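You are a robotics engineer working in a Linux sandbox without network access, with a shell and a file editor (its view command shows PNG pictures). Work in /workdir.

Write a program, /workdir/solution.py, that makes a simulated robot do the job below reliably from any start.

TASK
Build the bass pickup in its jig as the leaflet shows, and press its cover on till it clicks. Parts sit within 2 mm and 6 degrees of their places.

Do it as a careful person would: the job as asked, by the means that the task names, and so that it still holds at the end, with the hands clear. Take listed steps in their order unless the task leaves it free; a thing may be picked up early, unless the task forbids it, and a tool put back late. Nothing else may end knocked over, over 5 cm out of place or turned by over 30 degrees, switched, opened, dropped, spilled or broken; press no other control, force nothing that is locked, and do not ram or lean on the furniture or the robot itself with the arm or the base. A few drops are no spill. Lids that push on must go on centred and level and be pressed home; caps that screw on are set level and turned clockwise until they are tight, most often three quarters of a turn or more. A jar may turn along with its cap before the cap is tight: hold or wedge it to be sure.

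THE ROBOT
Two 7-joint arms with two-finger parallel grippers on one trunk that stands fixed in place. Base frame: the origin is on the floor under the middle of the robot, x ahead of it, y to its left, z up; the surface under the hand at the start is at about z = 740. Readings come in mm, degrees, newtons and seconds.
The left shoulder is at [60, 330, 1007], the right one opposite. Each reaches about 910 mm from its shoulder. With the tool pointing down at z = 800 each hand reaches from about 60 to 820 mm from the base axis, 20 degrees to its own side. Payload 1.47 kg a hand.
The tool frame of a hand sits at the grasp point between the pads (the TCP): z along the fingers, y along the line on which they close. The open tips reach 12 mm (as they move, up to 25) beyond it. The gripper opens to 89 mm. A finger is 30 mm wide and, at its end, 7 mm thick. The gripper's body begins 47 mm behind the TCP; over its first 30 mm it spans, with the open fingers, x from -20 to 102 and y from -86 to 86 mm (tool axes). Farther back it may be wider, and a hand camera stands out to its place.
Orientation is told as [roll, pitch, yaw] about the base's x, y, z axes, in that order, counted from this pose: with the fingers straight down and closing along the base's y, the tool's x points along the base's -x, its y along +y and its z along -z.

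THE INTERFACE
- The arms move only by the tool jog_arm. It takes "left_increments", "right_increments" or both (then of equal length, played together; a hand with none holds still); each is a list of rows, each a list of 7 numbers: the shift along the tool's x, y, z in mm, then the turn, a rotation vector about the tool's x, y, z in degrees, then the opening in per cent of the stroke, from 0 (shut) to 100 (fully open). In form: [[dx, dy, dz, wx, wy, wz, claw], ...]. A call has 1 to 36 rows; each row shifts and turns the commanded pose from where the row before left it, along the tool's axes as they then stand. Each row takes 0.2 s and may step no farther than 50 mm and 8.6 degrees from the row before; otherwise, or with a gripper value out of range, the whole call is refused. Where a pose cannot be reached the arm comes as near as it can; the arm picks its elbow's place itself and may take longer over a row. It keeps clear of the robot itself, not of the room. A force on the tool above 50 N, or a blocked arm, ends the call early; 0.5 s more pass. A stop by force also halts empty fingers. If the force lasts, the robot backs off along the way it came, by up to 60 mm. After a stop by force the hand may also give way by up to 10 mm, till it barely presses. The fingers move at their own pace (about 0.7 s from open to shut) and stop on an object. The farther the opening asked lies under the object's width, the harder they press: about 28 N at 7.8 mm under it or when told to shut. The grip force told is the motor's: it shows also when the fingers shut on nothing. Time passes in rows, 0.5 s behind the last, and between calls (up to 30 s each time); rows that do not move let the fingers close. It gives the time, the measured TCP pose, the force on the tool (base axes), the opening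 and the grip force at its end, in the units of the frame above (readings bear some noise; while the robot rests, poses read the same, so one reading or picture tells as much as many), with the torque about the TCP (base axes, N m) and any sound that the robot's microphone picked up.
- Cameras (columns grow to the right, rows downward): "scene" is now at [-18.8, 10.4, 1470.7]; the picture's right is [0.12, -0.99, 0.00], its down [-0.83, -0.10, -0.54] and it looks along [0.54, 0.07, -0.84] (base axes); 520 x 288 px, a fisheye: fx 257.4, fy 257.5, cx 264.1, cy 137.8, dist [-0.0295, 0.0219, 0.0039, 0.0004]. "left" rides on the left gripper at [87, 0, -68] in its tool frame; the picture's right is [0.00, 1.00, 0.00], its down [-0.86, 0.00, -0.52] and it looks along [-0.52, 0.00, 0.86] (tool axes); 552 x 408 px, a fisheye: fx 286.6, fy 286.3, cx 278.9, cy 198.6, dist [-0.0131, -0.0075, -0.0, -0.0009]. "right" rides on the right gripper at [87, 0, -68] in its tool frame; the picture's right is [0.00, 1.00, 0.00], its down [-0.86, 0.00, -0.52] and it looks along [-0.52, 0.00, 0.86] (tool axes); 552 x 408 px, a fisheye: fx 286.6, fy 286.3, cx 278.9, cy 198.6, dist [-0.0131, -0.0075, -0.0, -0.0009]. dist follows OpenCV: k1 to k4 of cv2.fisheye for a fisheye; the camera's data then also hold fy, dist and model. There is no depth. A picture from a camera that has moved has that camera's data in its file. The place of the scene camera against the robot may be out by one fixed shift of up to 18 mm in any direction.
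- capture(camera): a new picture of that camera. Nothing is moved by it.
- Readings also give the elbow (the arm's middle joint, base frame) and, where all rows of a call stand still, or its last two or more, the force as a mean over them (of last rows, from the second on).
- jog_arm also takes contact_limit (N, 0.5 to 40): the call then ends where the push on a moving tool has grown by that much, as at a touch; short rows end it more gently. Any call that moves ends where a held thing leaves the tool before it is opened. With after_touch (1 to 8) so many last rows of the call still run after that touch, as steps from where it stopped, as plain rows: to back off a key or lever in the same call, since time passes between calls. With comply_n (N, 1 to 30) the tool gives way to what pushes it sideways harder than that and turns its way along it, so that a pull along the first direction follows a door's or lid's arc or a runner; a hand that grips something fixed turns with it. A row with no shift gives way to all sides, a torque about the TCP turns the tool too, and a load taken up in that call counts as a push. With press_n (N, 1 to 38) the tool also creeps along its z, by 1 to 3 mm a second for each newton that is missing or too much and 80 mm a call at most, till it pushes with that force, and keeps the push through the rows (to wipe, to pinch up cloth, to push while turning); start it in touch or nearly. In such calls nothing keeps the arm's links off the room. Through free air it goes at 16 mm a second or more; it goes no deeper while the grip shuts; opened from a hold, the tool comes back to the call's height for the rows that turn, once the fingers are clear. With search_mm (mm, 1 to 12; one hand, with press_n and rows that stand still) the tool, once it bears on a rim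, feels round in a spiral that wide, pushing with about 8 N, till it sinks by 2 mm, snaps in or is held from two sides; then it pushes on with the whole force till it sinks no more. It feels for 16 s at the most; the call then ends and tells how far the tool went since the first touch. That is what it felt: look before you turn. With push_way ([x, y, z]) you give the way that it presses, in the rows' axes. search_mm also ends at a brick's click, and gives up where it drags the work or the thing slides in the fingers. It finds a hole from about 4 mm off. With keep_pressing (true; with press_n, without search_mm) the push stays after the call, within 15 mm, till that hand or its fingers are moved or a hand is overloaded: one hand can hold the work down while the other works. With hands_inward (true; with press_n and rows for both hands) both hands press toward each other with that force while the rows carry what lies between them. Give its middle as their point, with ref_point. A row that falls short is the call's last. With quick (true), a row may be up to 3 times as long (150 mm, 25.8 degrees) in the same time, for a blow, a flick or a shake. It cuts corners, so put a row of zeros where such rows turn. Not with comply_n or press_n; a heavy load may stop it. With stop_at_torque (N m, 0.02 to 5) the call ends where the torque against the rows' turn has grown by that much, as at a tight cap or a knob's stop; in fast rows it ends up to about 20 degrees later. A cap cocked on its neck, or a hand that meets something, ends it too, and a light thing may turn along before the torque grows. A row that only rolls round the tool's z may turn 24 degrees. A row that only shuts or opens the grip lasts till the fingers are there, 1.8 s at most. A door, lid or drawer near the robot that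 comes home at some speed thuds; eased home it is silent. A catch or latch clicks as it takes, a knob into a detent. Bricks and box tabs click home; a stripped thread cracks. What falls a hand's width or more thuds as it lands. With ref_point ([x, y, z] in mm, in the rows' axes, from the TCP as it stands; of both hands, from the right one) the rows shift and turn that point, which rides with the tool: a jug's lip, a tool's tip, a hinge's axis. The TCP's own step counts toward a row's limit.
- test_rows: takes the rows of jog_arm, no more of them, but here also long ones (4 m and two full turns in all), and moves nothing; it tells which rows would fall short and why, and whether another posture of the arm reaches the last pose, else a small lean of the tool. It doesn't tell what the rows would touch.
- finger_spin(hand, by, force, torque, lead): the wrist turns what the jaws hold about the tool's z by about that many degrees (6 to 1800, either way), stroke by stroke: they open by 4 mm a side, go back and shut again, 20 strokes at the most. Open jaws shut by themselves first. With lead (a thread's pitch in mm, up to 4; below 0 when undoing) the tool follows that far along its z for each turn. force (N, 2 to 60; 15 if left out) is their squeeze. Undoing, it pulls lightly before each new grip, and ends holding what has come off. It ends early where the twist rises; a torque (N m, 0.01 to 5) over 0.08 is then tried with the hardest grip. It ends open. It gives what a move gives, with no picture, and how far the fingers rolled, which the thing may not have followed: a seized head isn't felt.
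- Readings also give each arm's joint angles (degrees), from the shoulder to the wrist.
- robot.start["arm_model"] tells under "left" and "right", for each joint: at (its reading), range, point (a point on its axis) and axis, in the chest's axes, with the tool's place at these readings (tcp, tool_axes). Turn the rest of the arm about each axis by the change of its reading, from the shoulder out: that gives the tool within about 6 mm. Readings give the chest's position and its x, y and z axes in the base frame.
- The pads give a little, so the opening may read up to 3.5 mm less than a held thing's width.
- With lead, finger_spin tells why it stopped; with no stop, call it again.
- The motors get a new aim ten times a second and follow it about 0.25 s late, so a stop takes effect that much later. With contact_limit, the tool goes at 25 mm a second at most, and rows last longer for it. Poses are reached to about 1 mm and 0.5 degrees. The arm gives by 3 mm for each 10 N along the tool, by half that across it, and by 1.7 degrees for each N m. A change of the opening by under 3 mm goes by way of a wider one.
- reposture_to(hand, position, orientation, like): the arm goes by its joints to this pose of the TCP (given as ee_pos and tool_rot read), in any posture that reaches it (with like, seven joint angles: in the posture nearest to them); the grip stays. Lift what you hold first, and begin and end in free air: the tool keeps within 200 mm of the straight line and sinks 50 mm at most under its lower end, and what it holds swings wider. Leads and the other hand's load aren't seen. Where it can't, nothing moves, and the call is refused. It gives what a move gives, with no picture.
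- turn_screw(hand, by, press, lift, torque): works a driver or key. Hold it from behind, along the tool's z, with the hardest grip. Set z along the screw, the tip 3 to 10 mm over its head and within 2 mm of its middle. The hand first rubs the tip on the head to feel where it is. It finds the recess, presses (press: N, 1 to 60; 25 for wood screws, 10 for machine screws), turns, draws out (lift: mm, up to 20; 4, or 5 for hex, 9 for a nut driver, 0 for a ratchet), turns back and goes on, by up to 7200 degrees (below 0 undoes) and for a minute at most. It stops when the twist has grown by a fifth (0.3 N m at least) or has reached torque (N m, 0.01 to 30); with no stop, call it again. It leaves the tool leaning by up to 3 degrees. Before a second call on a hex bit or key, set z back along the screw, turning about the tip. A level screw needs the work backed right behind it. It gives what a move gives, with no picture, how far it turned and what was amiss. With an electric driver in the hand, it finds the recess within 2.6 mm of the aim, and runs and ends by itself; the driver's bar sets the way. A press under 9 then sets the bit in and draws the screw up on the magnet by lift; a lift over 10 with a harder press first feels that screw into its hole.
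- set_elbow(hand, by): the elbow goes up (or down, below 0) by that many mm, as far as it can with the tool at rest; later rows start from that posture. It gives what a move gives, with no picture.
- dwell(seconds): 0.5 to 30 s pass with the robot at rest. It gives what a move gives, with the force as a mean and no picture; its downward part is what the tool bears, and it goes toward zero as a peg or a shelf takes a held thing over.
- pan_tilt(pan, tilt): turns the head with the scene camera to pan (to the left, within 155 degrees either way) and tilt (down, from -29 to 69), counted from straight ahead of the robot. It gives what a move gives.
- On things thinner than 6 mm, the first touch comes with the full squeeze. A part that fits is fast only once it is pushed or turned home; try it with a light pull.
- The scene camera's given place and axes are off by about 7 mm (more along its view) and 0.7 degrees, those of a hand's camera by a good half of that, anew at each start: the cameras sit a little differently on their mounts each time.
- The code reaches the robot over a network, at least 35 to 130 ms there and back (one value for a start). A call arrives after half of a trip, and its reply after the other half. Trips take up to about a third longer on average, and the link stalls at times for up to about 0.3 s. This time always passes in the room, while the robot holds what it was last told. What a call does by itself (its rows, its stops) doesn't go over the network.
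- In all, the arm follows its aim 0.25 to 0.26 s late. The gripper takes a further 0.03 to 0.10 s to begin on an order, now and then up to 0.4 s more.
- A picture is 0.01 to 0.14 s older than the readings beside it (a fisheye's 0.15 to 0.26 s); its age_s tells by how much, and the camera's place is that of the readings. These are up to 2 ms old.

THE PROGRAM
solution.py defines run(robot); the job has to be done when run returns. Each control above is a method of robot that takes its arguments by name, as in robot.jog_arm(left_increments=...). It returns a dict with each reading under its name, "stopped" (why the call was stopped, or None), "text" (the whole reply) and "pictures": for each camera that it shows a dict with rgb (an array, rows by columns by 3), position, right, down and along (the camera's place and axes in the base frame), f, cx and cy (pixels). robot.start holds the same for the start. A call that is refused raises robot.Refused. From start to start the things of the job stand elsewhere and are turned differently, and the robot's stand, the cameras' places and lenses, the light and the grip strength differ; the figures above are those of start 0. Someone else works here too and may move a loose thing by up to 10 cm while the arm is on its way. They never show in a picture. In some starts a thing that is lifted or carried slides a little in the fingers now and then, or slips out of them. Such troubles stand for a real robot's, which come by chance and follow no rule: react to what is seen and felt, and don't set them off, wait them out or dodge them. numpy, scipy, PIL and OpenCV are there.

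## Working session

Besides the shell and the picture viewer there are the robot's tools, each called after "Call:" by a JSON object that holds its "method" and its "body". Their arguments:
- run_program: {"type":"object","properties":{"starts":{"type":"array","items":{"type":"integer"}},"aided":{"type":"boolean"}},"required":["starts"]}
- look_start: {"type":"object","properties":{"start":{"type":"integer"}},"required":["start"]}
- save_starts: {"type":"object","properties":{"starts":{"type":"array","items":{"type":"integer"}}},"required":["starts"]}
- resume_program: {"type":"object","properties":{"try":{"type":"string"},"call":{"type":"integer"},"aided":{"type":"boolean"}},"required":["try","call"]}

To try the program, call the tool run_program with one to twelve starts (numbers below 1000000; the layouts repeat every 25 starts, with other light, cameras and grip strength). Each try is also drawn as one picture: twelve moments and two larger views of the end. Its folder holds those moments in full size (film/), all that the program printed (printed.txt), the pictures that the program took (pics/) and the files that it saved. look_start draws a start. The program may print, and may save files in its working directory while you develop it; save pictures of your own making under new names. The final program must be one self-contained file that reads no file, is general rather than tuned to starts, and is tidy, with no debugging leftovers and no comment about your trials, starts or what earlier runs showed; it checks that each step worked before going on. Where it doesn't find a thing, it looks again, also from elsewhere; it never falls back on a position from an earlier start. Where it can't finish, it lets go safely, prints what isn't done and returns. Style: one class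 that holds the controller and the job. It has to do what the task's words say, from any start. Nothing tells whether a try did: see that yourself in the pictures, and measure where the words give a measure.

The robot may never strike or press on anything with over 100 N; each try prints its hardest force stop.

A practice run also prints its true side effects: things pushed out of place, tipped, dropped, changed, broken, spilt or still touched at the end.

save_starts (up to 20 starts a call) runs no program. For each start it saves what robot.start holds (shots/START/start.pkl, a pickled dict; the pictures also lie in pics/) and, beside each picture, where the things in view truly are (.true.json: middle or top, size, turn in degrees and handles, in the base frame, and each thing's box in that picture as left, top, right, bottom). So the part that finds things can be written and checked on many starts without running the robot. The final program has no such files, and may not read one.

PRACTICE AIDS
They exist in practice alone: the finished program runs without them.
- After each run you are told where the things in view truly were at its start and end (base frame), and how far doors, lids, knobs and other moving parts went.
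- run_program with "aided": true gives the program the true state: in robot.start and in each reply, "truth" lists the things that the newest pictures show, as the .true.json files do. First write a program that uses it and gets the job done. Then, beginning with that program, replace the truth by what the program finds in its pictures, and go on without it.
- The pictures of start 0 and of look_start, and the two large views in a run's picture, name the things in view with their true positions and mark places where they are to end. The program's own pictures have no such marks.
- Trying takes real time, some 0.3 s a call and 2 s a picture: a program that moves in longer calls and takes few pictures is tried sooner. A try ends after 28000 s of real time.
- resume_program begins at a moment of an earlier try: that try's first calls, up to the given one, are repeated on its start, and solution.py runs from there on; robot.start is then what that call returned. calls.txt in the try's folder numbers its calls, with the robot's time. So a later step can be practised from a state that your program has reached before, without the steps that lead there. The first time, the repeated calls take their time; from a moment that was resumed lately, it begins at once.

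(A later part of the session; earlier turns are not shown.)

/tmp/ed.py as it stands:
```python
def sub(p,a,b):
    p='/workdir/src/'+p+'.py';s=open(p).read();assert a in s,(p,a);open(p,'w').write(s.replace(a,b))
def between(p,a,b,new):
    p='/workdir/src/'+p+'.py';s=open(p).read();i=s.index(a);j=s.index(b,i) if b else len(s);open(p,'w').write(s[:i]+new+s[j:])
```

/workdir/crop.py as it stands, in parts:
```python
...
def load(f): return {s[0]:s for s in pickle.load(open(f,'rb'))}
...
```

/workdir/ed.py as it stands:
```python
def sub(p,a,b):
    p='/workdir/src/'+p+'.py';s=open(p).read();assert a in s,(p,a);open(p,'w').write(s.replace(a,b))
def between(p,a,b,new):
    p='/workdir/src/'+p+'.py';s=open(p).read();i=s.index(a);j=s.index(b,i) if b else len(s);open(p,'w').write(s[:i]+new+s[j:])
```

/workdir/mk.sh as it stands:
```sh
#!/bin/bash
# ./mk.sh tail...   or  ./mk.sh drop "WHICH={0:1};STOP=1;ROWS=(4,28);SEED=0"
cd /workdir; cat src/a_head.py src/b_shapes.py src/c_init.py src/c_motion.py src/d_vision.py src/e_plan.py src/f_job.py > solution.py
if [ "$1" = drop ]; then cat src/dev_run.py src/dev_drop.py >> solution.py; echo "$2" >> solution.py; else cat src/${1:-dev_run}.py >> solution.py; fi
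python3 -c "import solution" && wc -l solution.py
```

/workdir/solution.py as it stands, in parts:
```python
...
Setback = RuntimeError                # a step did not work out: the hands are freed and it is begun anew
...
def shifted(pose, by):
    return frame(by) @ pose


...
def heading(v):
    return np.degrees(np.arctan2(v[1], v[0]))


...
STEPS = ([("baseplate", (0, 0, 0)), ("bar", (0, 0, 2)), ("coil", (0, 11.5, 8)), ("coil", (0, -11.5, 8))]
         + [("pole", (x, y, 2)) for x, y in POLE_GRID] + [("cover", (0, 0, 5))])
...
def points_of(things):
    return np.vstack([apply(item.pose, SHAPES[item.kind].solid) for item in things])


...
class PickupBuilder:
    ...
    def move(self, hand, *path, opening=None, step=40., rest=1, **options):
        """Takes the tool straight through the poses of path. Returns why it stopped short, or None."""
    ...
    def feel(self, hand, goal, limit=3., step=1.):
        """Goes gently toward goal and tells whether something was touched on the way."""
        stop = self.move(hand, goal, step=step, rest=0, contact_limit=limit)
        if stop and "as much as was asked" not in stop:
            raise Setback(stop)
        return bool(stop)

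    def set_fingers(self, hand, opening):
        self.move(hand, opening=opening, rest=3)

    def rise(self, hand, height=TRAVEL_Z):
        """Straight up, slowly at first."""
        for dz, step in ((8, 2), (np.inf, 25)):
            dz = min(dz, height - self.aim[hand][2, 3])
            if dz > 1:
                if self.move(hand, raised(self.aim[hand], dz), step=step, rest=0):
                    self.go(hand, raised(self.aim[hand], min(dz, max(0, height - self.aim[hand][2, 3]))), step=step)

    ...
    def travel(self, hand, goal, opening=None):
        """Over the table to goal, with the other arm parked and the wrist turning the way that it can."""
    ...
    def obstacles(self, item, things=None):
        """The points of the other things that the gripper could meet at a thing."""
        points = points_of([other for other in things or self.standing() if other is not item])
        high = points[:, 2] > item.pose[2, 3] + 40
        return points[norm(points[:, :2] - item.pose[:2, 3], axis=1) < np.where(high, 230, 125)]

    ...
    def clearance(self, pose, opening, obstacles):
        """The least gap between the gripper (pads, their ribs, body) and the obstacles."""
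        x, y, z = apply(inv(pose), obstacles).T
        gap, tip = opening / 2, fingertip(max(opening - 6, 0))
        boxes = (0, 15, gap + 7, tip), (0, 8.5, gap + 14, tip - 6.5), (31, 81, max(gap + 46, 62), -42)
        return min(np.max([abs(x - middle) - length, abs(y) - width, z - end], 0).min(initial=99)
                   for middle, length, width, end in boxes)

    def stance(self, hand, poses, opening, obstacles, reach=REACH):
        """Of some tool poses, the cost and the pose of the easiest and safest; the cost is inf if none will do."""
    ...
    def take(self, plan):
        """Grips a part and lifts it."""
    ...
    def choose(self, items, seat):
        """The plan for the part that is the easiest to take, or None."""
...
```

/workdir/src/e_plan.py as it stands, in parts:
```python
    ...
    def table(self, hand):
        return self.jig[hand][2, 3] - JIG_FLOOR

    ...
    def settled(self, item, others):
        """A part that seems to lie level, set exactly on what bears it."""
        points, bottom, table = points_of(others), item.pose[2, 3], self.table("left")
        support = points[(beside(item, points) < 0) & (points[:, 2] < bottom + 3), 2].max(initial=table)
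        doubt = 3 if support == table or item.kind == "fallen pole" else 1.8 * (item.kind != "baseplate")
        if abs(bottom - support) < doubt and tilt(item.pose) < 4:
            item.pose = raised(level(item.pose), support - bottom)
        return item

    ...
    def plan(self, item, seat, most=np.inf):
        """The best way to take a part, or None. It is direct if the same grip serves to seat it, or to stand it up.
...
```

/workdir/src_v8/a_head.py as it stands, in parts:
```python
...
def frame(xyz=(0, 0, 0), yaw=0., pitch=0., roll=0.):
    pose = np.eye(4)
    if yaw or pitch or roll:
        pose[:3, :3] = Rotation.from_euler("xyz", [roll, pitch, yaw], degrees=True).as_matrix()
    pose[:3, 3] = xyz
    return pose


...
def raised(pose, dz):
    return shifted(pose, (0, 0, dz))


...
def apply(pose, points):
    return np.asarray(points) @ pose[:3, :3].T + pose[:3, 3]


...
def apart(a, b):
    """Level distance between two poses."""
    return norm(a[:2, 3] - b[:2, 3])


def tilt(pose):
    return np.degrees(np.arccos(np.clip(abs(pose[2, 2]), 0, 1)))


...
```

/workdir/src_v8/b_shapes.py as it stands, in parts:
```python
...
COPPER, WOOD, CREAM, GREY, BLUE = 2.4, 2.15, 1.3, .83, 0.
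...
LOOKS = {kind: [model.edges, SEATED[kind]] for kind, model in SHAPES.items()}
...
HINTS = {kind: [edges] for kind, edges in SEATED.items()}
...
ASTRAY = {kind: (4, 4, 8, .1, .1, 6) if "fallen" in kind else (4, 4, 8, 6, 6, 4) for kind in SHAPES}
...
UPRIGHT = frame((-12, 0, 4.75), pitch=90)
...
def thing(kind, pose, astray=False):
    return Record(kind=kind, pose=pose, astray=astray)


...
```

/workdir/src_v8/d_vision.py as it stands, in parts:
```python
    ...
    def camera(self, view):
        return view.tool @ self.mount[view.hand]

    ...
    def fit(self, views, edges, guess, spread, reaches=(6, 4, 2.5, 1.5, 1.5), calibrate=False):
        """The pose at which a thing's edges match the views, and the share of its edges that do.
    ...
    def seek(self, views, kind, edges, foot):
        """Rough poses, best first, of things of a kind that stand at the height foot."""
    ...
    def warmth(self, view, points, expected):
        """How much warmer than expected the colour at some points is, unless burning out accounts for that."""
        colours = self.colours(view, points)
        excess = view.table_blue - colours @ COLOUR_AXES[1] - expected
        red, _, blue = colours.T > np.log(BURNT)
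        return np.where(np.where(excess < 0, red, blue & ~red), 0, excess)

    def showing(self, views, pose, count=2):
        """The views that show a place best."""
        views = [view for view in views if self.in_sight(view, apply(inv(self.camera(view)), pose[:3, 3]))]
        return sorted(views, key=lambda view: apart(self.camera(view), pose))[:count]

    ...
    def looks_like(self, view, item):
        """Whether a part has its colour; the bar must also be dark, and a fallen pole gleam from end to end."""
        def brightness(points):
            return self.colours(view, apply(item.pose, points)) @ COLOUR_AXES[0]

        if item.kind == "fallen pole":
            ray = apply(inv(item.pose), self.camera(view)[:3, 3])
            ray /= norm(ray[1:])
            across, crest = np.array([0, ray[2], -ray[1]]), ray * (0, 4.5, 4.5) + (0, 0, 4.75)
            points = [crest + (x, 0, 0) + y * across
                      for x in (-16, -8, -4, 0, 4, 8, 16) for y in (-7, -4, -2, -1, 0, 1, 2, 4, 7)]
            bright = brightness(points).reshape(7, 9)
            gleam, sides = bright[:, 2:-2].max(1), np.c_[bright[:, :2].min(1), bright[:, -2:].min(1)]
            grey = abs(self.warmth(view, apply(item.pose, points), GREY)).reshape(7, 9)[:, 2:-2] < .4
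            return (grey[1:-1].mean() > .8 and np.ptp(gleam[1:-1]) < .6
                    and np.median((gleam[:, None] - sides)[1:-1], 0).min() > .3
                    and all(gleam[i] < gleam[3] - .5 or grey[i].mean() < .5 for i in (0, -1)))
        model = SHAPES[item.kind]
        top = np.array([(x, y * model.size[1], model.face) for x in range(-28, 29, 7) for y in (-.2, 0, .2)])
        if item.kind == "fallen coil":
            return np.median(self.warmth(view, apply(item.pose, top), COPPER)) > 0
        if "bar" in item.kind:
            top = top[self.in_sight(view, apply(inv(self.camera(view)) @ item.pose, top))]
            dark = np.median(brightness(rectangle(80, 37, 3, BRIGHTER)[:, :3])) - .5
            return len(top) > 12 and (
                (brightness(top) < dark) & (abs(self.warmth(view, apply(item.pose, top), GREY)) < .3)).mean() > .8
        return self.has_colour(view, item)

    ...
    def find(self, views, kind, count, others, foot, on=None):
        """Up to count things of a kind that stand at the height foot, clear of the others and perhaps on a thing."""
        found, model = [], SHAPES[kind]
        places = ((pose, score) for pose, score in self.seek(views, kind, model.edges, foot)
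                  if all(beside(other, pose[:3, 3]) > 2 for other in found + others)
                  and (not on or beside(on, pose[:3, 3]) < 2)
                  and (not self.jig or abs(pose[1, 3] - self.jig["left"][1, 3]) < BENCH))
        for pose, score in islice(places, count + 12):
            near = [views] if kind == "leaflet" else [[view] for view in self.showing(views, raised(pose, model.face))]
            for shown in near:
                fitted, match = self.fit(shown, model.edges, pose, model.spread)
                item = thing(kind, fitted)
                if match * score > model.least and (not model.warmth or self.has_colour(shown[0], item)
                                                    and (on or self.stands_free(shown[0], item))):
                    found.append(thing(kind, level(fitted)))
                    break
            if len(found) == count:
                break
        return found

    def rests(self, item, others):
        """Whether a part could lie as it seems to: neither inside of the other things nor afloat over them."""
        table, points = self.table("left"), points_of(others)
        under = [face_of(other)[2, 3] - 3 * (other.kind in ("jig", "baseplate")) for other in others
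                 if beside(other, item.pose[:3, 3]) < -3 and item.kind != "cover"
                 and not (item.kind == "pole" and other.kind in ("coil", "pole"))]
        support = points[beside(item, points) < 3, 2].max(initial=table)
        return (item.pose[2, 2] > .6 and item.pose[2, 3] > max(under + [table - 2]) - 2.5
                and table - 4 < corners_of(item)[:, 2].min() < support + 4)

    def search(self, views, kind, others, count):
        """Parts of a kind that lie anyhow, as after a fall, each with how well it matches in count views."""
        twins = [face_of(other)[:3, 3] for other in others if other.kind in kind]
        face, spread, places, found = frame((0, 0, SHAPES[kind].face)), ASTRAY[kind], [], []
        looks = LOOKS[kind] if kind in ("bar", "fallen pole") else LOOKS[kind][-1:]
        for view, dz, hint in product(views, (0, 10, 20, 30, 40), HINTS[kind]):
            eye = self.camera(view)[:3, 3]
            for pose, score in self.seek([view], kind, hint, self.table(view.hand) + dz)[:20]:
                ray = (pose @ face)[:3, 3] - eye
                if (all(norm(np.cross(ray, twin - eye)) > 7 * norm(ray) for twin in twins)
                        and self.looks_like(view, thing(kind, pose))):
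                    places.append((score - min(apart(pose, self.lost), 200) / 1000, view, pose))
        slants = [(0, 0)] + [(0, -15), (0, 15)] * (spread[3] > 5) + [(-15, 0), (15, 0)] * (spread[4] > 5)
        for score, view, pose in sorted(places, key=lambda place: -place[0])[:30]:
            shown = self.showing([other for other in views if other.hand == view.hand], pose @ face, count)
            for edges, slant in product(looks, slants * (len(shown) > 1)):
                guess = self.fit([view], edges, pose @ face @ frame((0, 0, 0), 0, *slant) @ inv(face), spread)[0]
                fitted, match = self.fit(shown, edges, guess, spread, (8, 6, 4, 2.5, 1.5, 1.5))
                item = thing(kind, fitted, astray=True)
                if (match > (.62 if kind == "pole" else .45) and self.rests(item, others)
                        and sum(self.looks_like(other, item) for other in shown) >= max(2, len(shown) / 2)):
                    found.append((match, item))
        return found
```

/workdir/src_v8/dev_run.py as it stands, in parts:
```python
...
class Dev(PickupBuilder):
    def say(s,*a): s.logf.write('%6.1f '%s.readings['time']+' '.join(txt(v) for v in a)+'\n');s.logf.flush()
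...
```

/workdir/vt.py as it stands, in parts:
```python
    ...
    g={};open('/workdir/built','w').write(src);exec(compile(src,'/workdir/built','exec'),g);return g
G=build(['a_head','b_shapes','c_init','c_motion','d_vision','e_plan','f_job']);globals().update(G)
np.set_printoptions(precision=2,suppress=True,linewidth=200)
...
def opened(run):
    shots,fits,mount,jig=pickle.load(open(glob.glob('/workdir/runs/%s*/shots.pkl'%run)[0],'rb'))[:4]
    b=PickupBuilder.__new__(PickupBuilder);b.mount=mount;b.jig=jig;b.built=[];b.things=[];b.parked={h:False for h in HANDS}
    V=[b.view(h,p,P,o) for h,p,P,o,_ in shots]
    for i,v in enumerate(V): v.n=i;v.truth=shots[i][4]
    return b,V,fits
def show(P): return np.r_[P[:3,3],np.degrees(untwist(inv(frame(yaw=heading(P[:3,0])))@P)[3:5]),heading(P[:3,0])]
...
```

View /workdir/v/lean211.png

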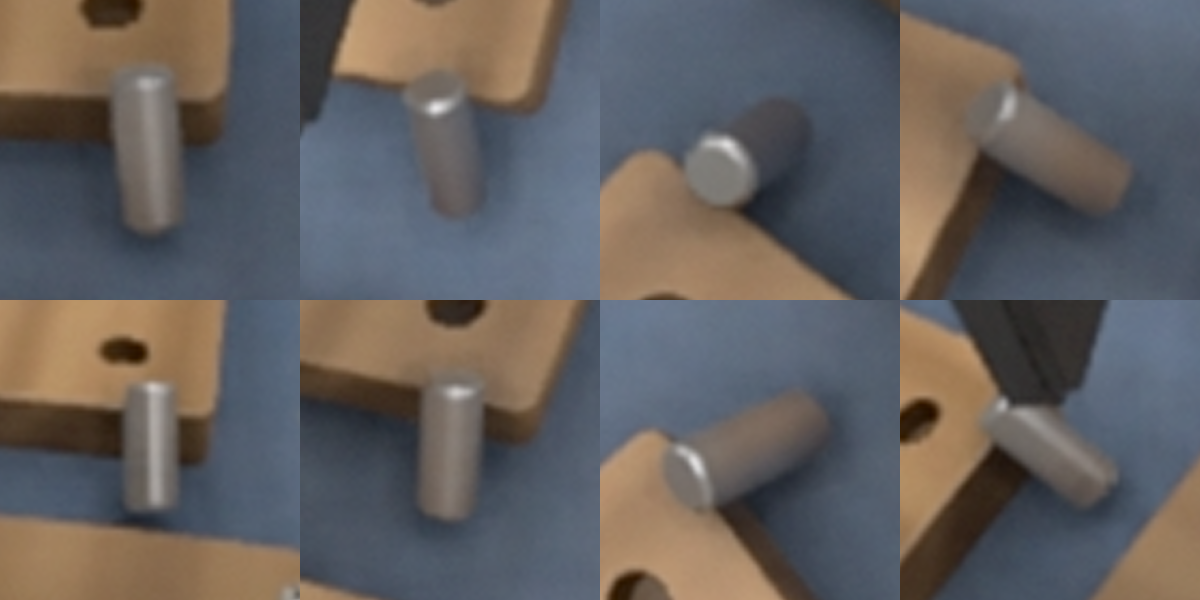

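```bash
cd /workdir; cat > d10.py <<'E'
from vt import *
b,V,F=opened('055_start211');b.tries=2;b.chance=np.random.default_rng(0)
st=pickle.load(open('runs/055_start211/shots.pkl','rb'))[4]
P=frame((608,-147,752),90,51)@frame((0,0,-4.75))
for kind,ns,others,count,lost in st:
    if kind!='fallen pole' or len(ns)>4: continue
    views=[V[i] for i in ns];shown=b.showing(views,P,4)
    if len(shown)<3: continue
    o=[thing(k,p) for k,p in others];b.lost=lost
    print(ns)
    for e in LOOKS[kind]:
        Q,m=b.fit(shown,e,P,ASTRAY[kind],(8,6,4,2.5,1.5,1.5));it=thing(kind,Q,True)
        print('  ',show(Q),round(m,2),b.rests(it,o),[bool(b.looks_like(v,it)) for v in shown])
    for view,dz,hint in product(views,(0,10,20),HINTS[kind]):
        eye=b.camera(view)[:3,3]
        for k,(pose,score) in enumerate(b.seek([view],kind,hint,b.table(view.hand)+dz)[:20]):
            ray=apply(pose,(0,0,5))-eye
            if norm(np.cross(ray,np.array([608,-147,752])-eye))<5*norm(ray): print('     seed',view.n,dz,k,round(float(score),2),show(pose)[[0,1,5]],bool(b.looks_like(view,thing(kind,pose))))
E
python3 d10.py | head -80; cat se.py | head -30; cat st.py | head -40
```

```text
[37, 38, 39, 40]
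   [ 608.27 -150.25  749.06    3.12   47.74   94.35] 0.56 True [False, False, False, False]
   [ 608.39 -150.17  749.08    4.19   47.02   95.87] 0.58 True [False, False, False, False]
     seed 37 0 0 0.84 [ 608.37 -153.19   95.  ] False
     seed 37 0 0 0.69 [ 609.87 -154.69   90.  ] False
     seed 37 10 0 0.88 [ 606.87 -144.19   95.  ] False
     seed 37 10 0 0.68 [ 608.37 -145.69  100.  ] False
     seed 37 20 0 0.9 [ 606.87 -138.19   95.  ] False
     seed 37 20 0 0.71 [ 606.87 -136.69  100.  ] False
     seed 39 0 9 0.45 [ 604.31 -142.63  105.  ] False
     seed 40 0 1 0.79 [ 605.65 -147.71   70.  ] False
     seed 40 0 0 0.65 [ 605.65 -147.71   75.  ] False
     seed 40 10 2 0.79 [ 608.65 -144.71   75.  ] False
     seed 40 10 2 0.55 [ 610.15 -144.71   75.  ] False
     seed 40 20 13 0.72 [ 613.15 -141.71   70.  ] False
     seed 40 20 10 0.5 [ 613.15 -143.21   80.  ] False
[89, 90, 91, 92]
   [ 608.32 -150.27  750.01    5.01   48.11   97.01] 0.54 True [False, False, False, True]
   [ 607.88 -150.49  749.67    6.32   47.88   98.82] 0.77 True [False, False, False, True]
     seed 89 0 0 0.64 [ 608.67 -147.44  105.  ] False
     seed 89 10 0 0.81 [ 605.67 -138.44   95.  ] False
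     seed 89 10 4 0.8 [ 607.17 -148.94   95.  ] False
     seed 89 10 0 0.67 [ 607.17 -136.94  100.  ] False
     seed 89 20 1 0.82 [ 607.17 -136.94   95.  ] False
     seed 89 20 2 0.82 [ 605.67 -126.44   95.  ] False
     seed 89 20 0 0.67 [ 607.17 -126.44  100.  ] True
     seed 89 20 17 0.51 [ 608.67 -138.44  100.  ] False
     seed 90 0 0 0.86 [ 609.  -150.7  105. ] False
     seed 90 0 0 0.6 [ 609.  -150.7  105. ] False
     seed 90 10 0 0.89 [ 606.  -144.7  110. ] False
     seed 90 10 0 0.68 [ 607.5 -144.7  105. ] False
     seed 90 20 0 0.91 [ 604.5 -140.2  105. ] False
     seed 90 20 0 0.74 [ 604.5 -140.2  105. ] False
     seed 91 0 9 0.69 [ 605.27 -146.97   70.  ] False
     seed 91 0 0 0.56 [ 605.27 -146.97   80.  ] False
     seed 92 0 6 0.69 [ 605.09 -148.02   90.  ] False
     seed 92 0 0 0.55 [ 606.59 -146.52   80.  ] False
     seed 92 10 14 0.54 [ 611.09 -140.52   80.  ] False
     seed 92 20 11 0.52 [ 614.09 -133.02   75.  ] False
[93, 94, 95, 96]
   [ 607.5  -150.53  748.5     6.11   48.51   98.49] 0.53 True [False, False, False, False]
   [ 607.83 -150.01  749.1     6.95   46.26   99.77] 0.54 True [False, False, False, False]
     seed 93 0 0 0.89 [ 607.75 -150.04   90.  ] False
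     seed 93 0 0 0.62 [ 607.75 -150.04   95.  ] False
     seed 93 10 0 0.92 [ 607.75 -144.04   90.  ] False
     seed 93 10 0 0.66 [ 607.75 -144.04   90.  ] False
     seed 93 20 0 0.91 [ 607.75 -138.04   90.  ] False
     seed 93 20 0 0.66 [ 607.75 -138.04   90.  ] False
     seed 95 0 1 0.5 [ 604.19 -139.45   95.  ] False
     seed 96 0 6 0.69 [ 603.95 -145.92   70.  ] False
     seed 96 0 0 0.59 [ 605.45 -147.42   75.  ] False
     seed 96 10 15 0.54 [ 609.95 -145.92   75.  ] False
[113, 114, 115, 116]
   [ 607.46 -150.62  749.58    6.63   48.15   99.27] 0.56 True [False, False, False, False]
   [ 607.81 -150.46  749.83    7.14   48.12   99.95] 0.79 True [False, False, False, False]
     seed 113 0 1 0.82 [ 606.33 -148.99   95.  ] False
     seed 113 0 5 0.79 [ 607.83 -160.99   95.  ] False
     seed 113 0 0 0.66 [ 607.83 -147.49  100.  ] False
     seed 113 10 0 0.82 [ 604.83 -138.49   95.  ] False
     seed 113 10 3 0.8 [ 607.83 -148.99   90.  ] False
     seed 113 10 0 0.67 [ 607.83 -136.99  100.  ] False
     seed 113 10 16 0.53 [ 609.33 -150.49  100.  ] False
     seed 113 20 0 0.83 [ 604.83 -127.99   95.  ] False
     seed 113 20 2 0.82 [ 606.33 -136.99   95.  ] False
     seed 113 20 0 0.67 [ 606.33 -126.49  100.  ] False
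     seed 113 20 11 0.54 [ 607.83 -136.99  100.  ] False
     seed 114 0 0 0.88 [ 609.78 -149.54  110.  ] False
     seed 114 0 0 0.66 [ 609.78 -149.54  105.  ] False
     seed 114 10 0 0.91 [ 606.78 -145.04  105.  ] False
     seed 114 10 0 0.76 [ 606.78 -145.04  105.  ] False
     seed 114 20 0 0.91 [ 603.78 -140.54  105.  ] False
     seed 114 20 0 0.75 [ 603.78 -140.54  105.  ] False
     seed 115 0 7 0.7 [ 604.55 -147.08   75.  ] False
     seed 115 0 9 0.45 [ 606.05 -147.08   80.  ] False
     seed 116 0 0 0.79 [ 605.09 -148.09   85.  ] False
     seed 116 0 0 0.58 [ 606.59 -148.09   80.  ] False
     seed 116 10 5 0.76 [ 609.59 -140.59   80.  ] False
     seed 116 10 4 0.58 [ 611.09 -140.59   80.  ] False
     seed 116 20 6 0.75 [ 612.59 -133.09   75.  ] False
     seed 116 20 11 0.52 [ 614.09 -133.09   80.  ] False
from vt import *
from multiprocessing import Pool
def cases(pat,count,kinds=None,limit=99):
    out=[]
    for d in sorted(glob.glob('/workdir/runs/%s*'%pat)):
        run=d.split('/')[-1];st=pickle.load(open(d+'/shots.pkl','rb'))[4];seen=set();n={}
        for kind,ids,others,c,lost in st:
            k=kind.split()[-1]
            if (c==count or c>2<count) and (not kinds or k in kinds) and ids and (k,ids[0]) not in seen:
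                seen.add((k,ids[0]));n[k]=n.get(k,0)+1
                if n[k]<=limit: out.append((run,k,ids,others,c,lost))
    return out
C={}
def truth(V,kind,others):
    T=[]
    for v in V:
        for t in v.truth:
            if t['name']==NAME[kind] and not any(norm(np.subtract(u['centre'],t['centre']))<5 for u in T) and not any(k==kind and norm(P[:2,3]-t['centre'][:2])<4 for k,P in others): T.append(t)
    return T
def one(c):
    run,kind,ids,others,count,lost=c
    if run not in C: C.clear();C[run]=opened(run)
    b,V,F=C[run];b.lost=lost;b.built=[0]*sum(k!="jig" and apart(P,b.jig["left"])<45 for k,P in others);VV=[V[i] for i in ids];O=[thing(k,P) for k,P in others];t0=time.time()
    r=sorted([e for f in PARTS if kind in f for e in b.search(VV,f,O,count)],key=lambda e:-e[0]);u=[]
    for m,i in r:
        if all(apart(i.pose,j.pose)>4 for _,j in u): u.append((m,i))
    T=truth(VV,kind,others);s='%s %s v%d %ds T%s'%(run,kind,ids[0],time.time()-t0,[[int(x) for x in t['centre']+[t['yaw'],t['tilt']]] for t in T])
    for m,i in u[:2]:
        c=apply(i.pose,(0,0,SHAPES[i.kind].size[2]/2));d=min([norm(c-t['centre']) for t in T]+[99])
        s+=' | %s %.2f %s'%('OK%.1f'%d if d<4 else 'BAD',m,'' if d<1.5 else i.kind[0]+str(np.round(np.r_[c,show(i.pose)[3:]]).astype(int).tolist()))
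import glob,re,sys,numpy as np,collections
np.set_printoptions(precision=1,suppress=True,linewidth=200)
def nums(s): return [float(x) for x in re.findall(r'-?\d+\.\d*|-?\d+',s)]
R=collections.defaultdict(list)
for d in sorted(glob.glob('runs/0*')):
    if not int(sys.argv[1])<=int(d[5:8])<=int(sys.argv[2]): continue
    try: L=open(d+'/log.txt').read().split('\n')
    except: continue
    for i,l in enumerate(L):
        m=re.match(r' *[\d.]+ inspect (\w+) (\w+) (.*)',l)
        if m:
            k=m.group(2);feel=[x for x in L[max(0,i-4):i] if ' feel ' in x];fit=[x for x in L[i+1:i+4] if ' fit ' in x]
            if not feel or not fit or any('slide' in x for x in L[i-4:i]): continue
            dd=nums(fit[0].split(' d ')[1].split(']')[0]);miss=nums(feel[-1].split('miss')[1])[2]
            half={'baseplate':(46,24),'bar':(34,5.5),'coil':(43,11),'pole':(0,0),'cover':(48,26)}[k]
            over=dd[2]+abs(np.radians(dd[4]))*half[0]+abs(np.radians(dd[3]))*half[1]
            ax=abs(dd[0])+abs(np.radians(dd[5]))*half[1];ay=abs(dd[1])+abs(np.radians(dd[5]))*half[0]
            R[k].append((miss,over,ax,ay,nums(fit[0].split(' q ')[1])[0],d[5:],'True' in feel[-1]))
for k,r in R.items():
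    a=np.array([x[:5] for x in r]);print(k,len(r),'touched',np.mean([x[6] for x in r]).round(2))
    for j,n in enumerate(('miss','over','ax','ay','q')):
        print('  ',n,np.percentile(a[:,j],(0,5,50,90,97,100)),[r[i][5] for i in np.argsort(-a[:,j]*(1 if j<4 else -1))[:2]])
```

```bash
cd /workdir; cp -r src src_v9; python3 - <<'E'
from ed import sub
sub('d_vision','''            grey = abs(self.warmth(view, apply(item.pose, points), GREY)).reshape(7, 9)[:, 2:-2] < .4
            return (grey[1:-1].mean() > .8 and np.ptp(gleam[1:-1]) < .6
                    and np.median((gleam[:, None] - sides)[1:-1], 0).min() > .3
                    and all(gleam[i] < gleam[3] - .5 or grey[i].mean() < .5 for i in (0, -1)))
''','''            grey = abs(self.warmth(view, apply(item.pose, points), GREY)).reshape(7, 9) < .4
            gleams = (np.ptp(gleam[1:-1]) < .6 and np.median((gleam[:, None] - sides)[1:-1], 0).min() > .3
                      and all(gleam[i] < gleam[3] - .5 or grey[i, 2:-2].mean() < .5 for i in (0, -1)))
            stands_out = self.tries > 2 and grey[:, ::8].mean() < .2          # one that leans steeply is dull
            return grey[1:-1, 2:-2].mean() > (.6 if stands_out else .8) and (gleams or stands_out)
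''')
sub('d_vision','''        for score, view, pose in sorted(places''','''        slants += [(-50, 0), (50, 0)] * (kind == "fallen pole" and self.tries > 2)
        for score, view, pose in sorted(places''')
sub('d_vision','''        return (item.pose[2, 2] > .6 and item.pose[2, 3] > max(under + [table - 2]) - 2.5
                and table''','''        steepest = 70 if item.kind == "fallen pole" else 53
        return (item.pose[2, 2] > np.cos(np.radians(steepest)) and item.pose[2, 3] > max(under + [table - 2]) - 2.5
                and table''')
sub('d_vision','''            near = [views] if kind == "leaflet" else [[view] for view in self.showing(views, raised(pose, model.face))]
            for shown in near:''','''            near = self.showing(views, raised(pose, model.face), max(2, len(views) // 4))
            for shown in [views] if kind == "leaflet" else [[view] for view in near]:''')
sub('e_plan','''        """A part that seems to lie level, set exactly on what bears it."""
''','''        """A part that seems to lie level, set exactly on what bears it. A pole that leans steeply still stands."""
        if item.kind == "fallen pole" and abs(item.pose[2, 0]) > .6:
            return thing("pole", item.pose @ frame(yaw=180 * (item.pose[2, 0] < 0)) @ UPRIGHT, astray=True)
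''')
sub('d_vision','def showing(self, views, pose, count=2):','def showing(self, views, pose, count=1):')
E
grep -n "showing(" src/*.py | grep -v dev_
cat > d11.py <<'E'
from vt import *
from multiprocessing import Pool
b,V,F=opened('055_start211');b.tries=3;b.chance=np.random.default_rng(0)
st=pickle.load(open('runs/055_start211/shots.pkl','rb'))[4]
def one(c):
    kind,ns,others,count,lost=c
    views=[V[i] for i in ns];o=[thing(k,p) for k,p in others];b.lost=lost;t=time.time()
    r=sorted(b.search(views,kind,o,count),key=lambda e:-e[0]);u=[]
    for m,i in r:
        if all(apart(i.pose,j.pose)>6 for _,j in u): u.append((m,i))
    s='%s %d %ds '%(ns[0],len(ns),time.time()-t)+' | '.join('%.2f %s'%(m,show(i.pose)) for m,i in u[:2])
    if u and len(ns)==4:
        it=b.settled(u[0][1],o);b.things=o+[it];p=b.plan(it,frame((9.5,11.5,2)))
        s+='\n     '+it.kind+str(it.pose[:3,2:].T.ravel())+str(p and (p.hand,show(p.pose),round(tilt(p.pose)),round(tilt(p.held)),p.margin,p.cost,p.direct))
    return s
with Pool(8) as p:
    for s in p.map(one,[c for c in st if c[0]=='fallen pole']): print(s)
E
nproc; OMP_NUM_THREADS=1 python3 d11.py; ls runs/*/shots.pkl | cut -c6-8 | uniq -c; tail -12 se.py
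```

```text
src/d_vision.py:164:    def showing(self, views, pose, count=1):
src/d_vision.py:217:            near = self.showing(views, raised(pose, model.face), max(2, len(views) // 4))
src/d_vision.py:255:            shown = self.showing([other for other in views if other.hand == view.hand], pose @ face, count)
src/e_plan.py:224:        views = self.showing(self.surveyed, item.pose)
2
37 4 30s 0.59 [ 608.53 -150.18  748.59   -1.32   46.04   94.25] | 0.48 [517.8   58.39 742.36   1.95  21.17 106.18]
     pole[   0.05   -0.69    0.72  607.54 -138.47  743.25]('right', array([ 608.66, -157.52,  780.33,  165.77,   -0.78,   96.19]), 44, 0, np.float64(6.0), np.float64(17.98796140757297), np.True_)
21 16 50s 0.69 [ 609.21 -148.98  751.39    5.88   46.37   98.3 ] | 0.67 [ 610.7  -142.07  753.56   -1.56    7.04   84.8 ]
41 4 18s 0.55 [ 519.07 -159.74  759.08   -1.81  -10.06   98.34] | 0.48 [ 525.28 -158.2   749.21   -0.2     4.44   87.64]
     fallen pole[  -0.01   -0.18    0.98  519.07 -159.74  759.08]('left', array([ 516.19, -146.15,  789.69, -177.51,    0.25,  -81.66]), 10, 0, np.float64(6.0), np.float64(14.583287494089157), False)
89 4 27s 0.53 [ 608.23 -145.08  755.84   -4.84  -69.55  100.88]
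     pole[  -0.07    0.34    0.94  609.41 -153.62  746.24]('right', array([ 601.81, -140.45,  783.51,  159.67,   -0.48,    5.69]), 20, 0, np.float64(6.000000000000002), np.float64(4.170913796127827), np.True_)
73 16 50s 0.81 [ 609.65 -148.53  752.34    6.06   47.75   98.5 ] | 0.63 [ 610.69 -141.41  754.4    -0.44    6.33   84.72]
93 4 13s 0.56 [506.86  -5.87 741.54  -2.54 -19.72  83.27]
     fallen pole[ -0.08  -0.33   0.94 506.86  -5.87 741.54]None
113 4 41s 0.81 [ 607.18 -150.43  750.01   13.9    48.02   99.55]
     pole[   0.11   -0.66    0.75  606.48 -138.98  744.11]('right', array([ 609.35, -156.35,  781.91,  168.04,   -0.11,   99.84]), 42, 0, np.float64(6.000000000000114), np.float64(15.453913946653248), np.True_)
97 16 50s 0.73 [ 608.85 -149.24  751.6    13.09   45.51   98.53] | 0.64 [ 610.51 -141.4   754.78    0.91    8.6    87.04]
117 4 11s 
121 4 16s 0.59 [ 524.58 -157.56  750.15   -0.53   -0.02   88.37] | 0.55 [ 519.43 -163.49  758.31    0.44    5.61   81.35]
     fallen pole[  -0.01   -0.      1.    524.58 -157.56  750.15]None
141 4 28s 0.78 [ 608.05 -150.76  749.51    3.43   48.85   99.96] | 0.46 [497.64  64.01 740.88  -1.92  -4.81 150.26]
     pole[   0.11   -0.65    0.75  606.37 -139.41  743.59]('right', array([ 610.11, -156.27,  781.54, -165.78,   -1.72,   95.11]), 41, 0, np.float64(6.000000000000002), np.float64(15.082739515399545), np.True_)
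125 16 29s 0.75 [ 609.37 -149.3   750.91    4.81   45.83   96.79] | 0.63 [ 610.78 -141.69  753.86    0.12    8.23   86.  ]
145 4 14s 0.55 [ 607.12 -150.65  748.96    9.81   50.21   98.76]
     pole[   0.1    -0.63    0.77  606.26 -139.4   742.7 ]('right', array([ 607.19, -149.71,  781.52,  169.14,   -0.  ,   85.23]), 40, 1, np.float64(9.474956353172146), np.float64(18.048381969623545), np.True_)
      6 025
      1 028
      1 038
     12 054
     12 055
    for m,i in r:
        if all(apart(i.pose,j.pose)>4 for _,j in u): u.append((m,i))
    T=truth(VV,kind,others);s='%s %s v%d %ds T%s'%(run,kind,ids[0],time.time()-t0,[[int(x) for x in t['centre']+[t['yaw'],t['tilt']]] for t in T])
    for m,i in u[:2]:
        c=apply(i.pose,(0,0,SHAPES[i.kind].size[2]/2));d=min([norm(c-t['centre']) for t in T]+[99])
        s+=' | %s %.2f %s'%('OK%.1f'%d if d<4 else 'BAD',m,'' if d<1.5 else i.kind[0]+str(np.round(np.r_[c,show(i.pose)[3:]]).astype(int).tolist()))
    return s
if __name__=='__main__':
    cs=cases(sys.argv[1],int(sys.argv[2]),sys.argv[3].split(','),int(sys.argv[4]))
    cv2.setNumThreads(1)
    with Pool(2) as p:
        for s in p.imap(one,cs,chunksize=max(1,len(cs)//8)): print(s,flush=True)
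```

```bash
cd /workdir; python3 - <<'E'
from ed import sub
sub('f_job','aside ** 2 / (50 if broad else 12)','aside ** 2 / (25 if broad else 12)')
E
cat > src/dev_tip.py <<'E'
class Tip(Dev):
    def __init__(s,robot):
        super().__init__(robot);s.todo=STEPS[4:12]+STEPS[:4]+STEPS[12:];s.cycle=0;s.t0=time.time()
        s.rng=np.random.default_rng(int(abs(robot.start['left_ee_pos'][0]*1000+robot.start['right_ee_pos'][1]*77+robot.start['pictures']['scene']['position'][0]*1e4)))
    def seat_of(s,kind,place): return frame(place)
    def sweep(s,item):
        s.say('sweep',item);r=super().sweep(item);s.say(' -> sweep',r,s.lost);return r
    def insert(s,seat):
        super().insert(seat);print('INSERTED tries',s.tries);raise KeyboardInterrupt
    def look(s,hand):
        if time.time()-s.t0>950: print('STOP tries',s.tries);raise KeyboardInterrupt
        return super().look(hand)
    def step(s):
        if not s.cycle:
            s.cycle=1;H=[i for i in s.things if i.kind=='holder'][0]
            plan=s.choose([i for i in s.things if i.kind=='pole'],frame(STEPS[4][1]));s.take(plan);h=plan.hand
            rest=points_of([i for i in s.things if i.kind not in('holder','jig')])
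            for _ in range(400):
                d=s.rng.uniform(12,18);k=s.rng.integers(4);u=s.rng.uniform(-1,1)
                spot=H.pose@frame(yaw=90*k)@frame(((75,38)[k%2]+d,u*(25,60)[k%2],0));out=spot[:3,0]
                if norm(rest[:,:2]-spot[:2,3],axis=1).min()<45: continue
                poses=[frame(spot[:3,3],heading(out)+t)@inv(s.load.pose) for t in (90,270)]
                pose=s.stance(h,poses,16,s.obstacles(thing('pole',spot)))[1]
                if pose is not None and s.clearance(raised(pose,4),30,s.obstacles(thing('pole',spot)))>1: break
            s.travel(h,raised(pose,12));s.feel(h,raised(pose,-3),2);s.load=None;s.set_fingers(h,16);s.move(h,raised(s.aim[h],5),opening=30,rest=3)
            s.move(h,shifted(s.aim[h],-20*out),step=2);s.lost=s.pose(h);s.rise(h);s.say('  ~~ INJECT',spot);s.tries=2
            raise Setback('tipped')
        if not any(i.astray for i in s.things):
            if sum(i.kind=='pole' for i in s.things)==8: print('ALL STAND tries',s.tries);raise KeyboardInterrupt
            raise Setback('stray not seen')
        super().step()
def run(robot):
    b=Tip(robot);t=time.time()
    try: b.run()
    except KeyboardInterrupt: pass
    print('robot time',b.readings['time'],'real',round(time.time()-t))
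    pickle.dump((b.shots,b.fits,b.mount,b.jig,b.strays),open('shots.pkl','wb'))
E
./mk.sh; cat src/dev_tip.py >> solution.py; python3 -c "import solution"
sed -i 's/b.lost=lost;b.built/b.lost=lost;b.tries=int(sys.argv[5]);b.built/' se.py
df -h /workdir | tail -1; (OMP_NUM_THREADS=1 nice -n 19 timeout 900 python3 se.py 0 4 pole 2 3 > se3.txt 2>&1 &)
```

```text
1544 solution.py
/dev/vda        252G  6.1G   76G   8% /
```

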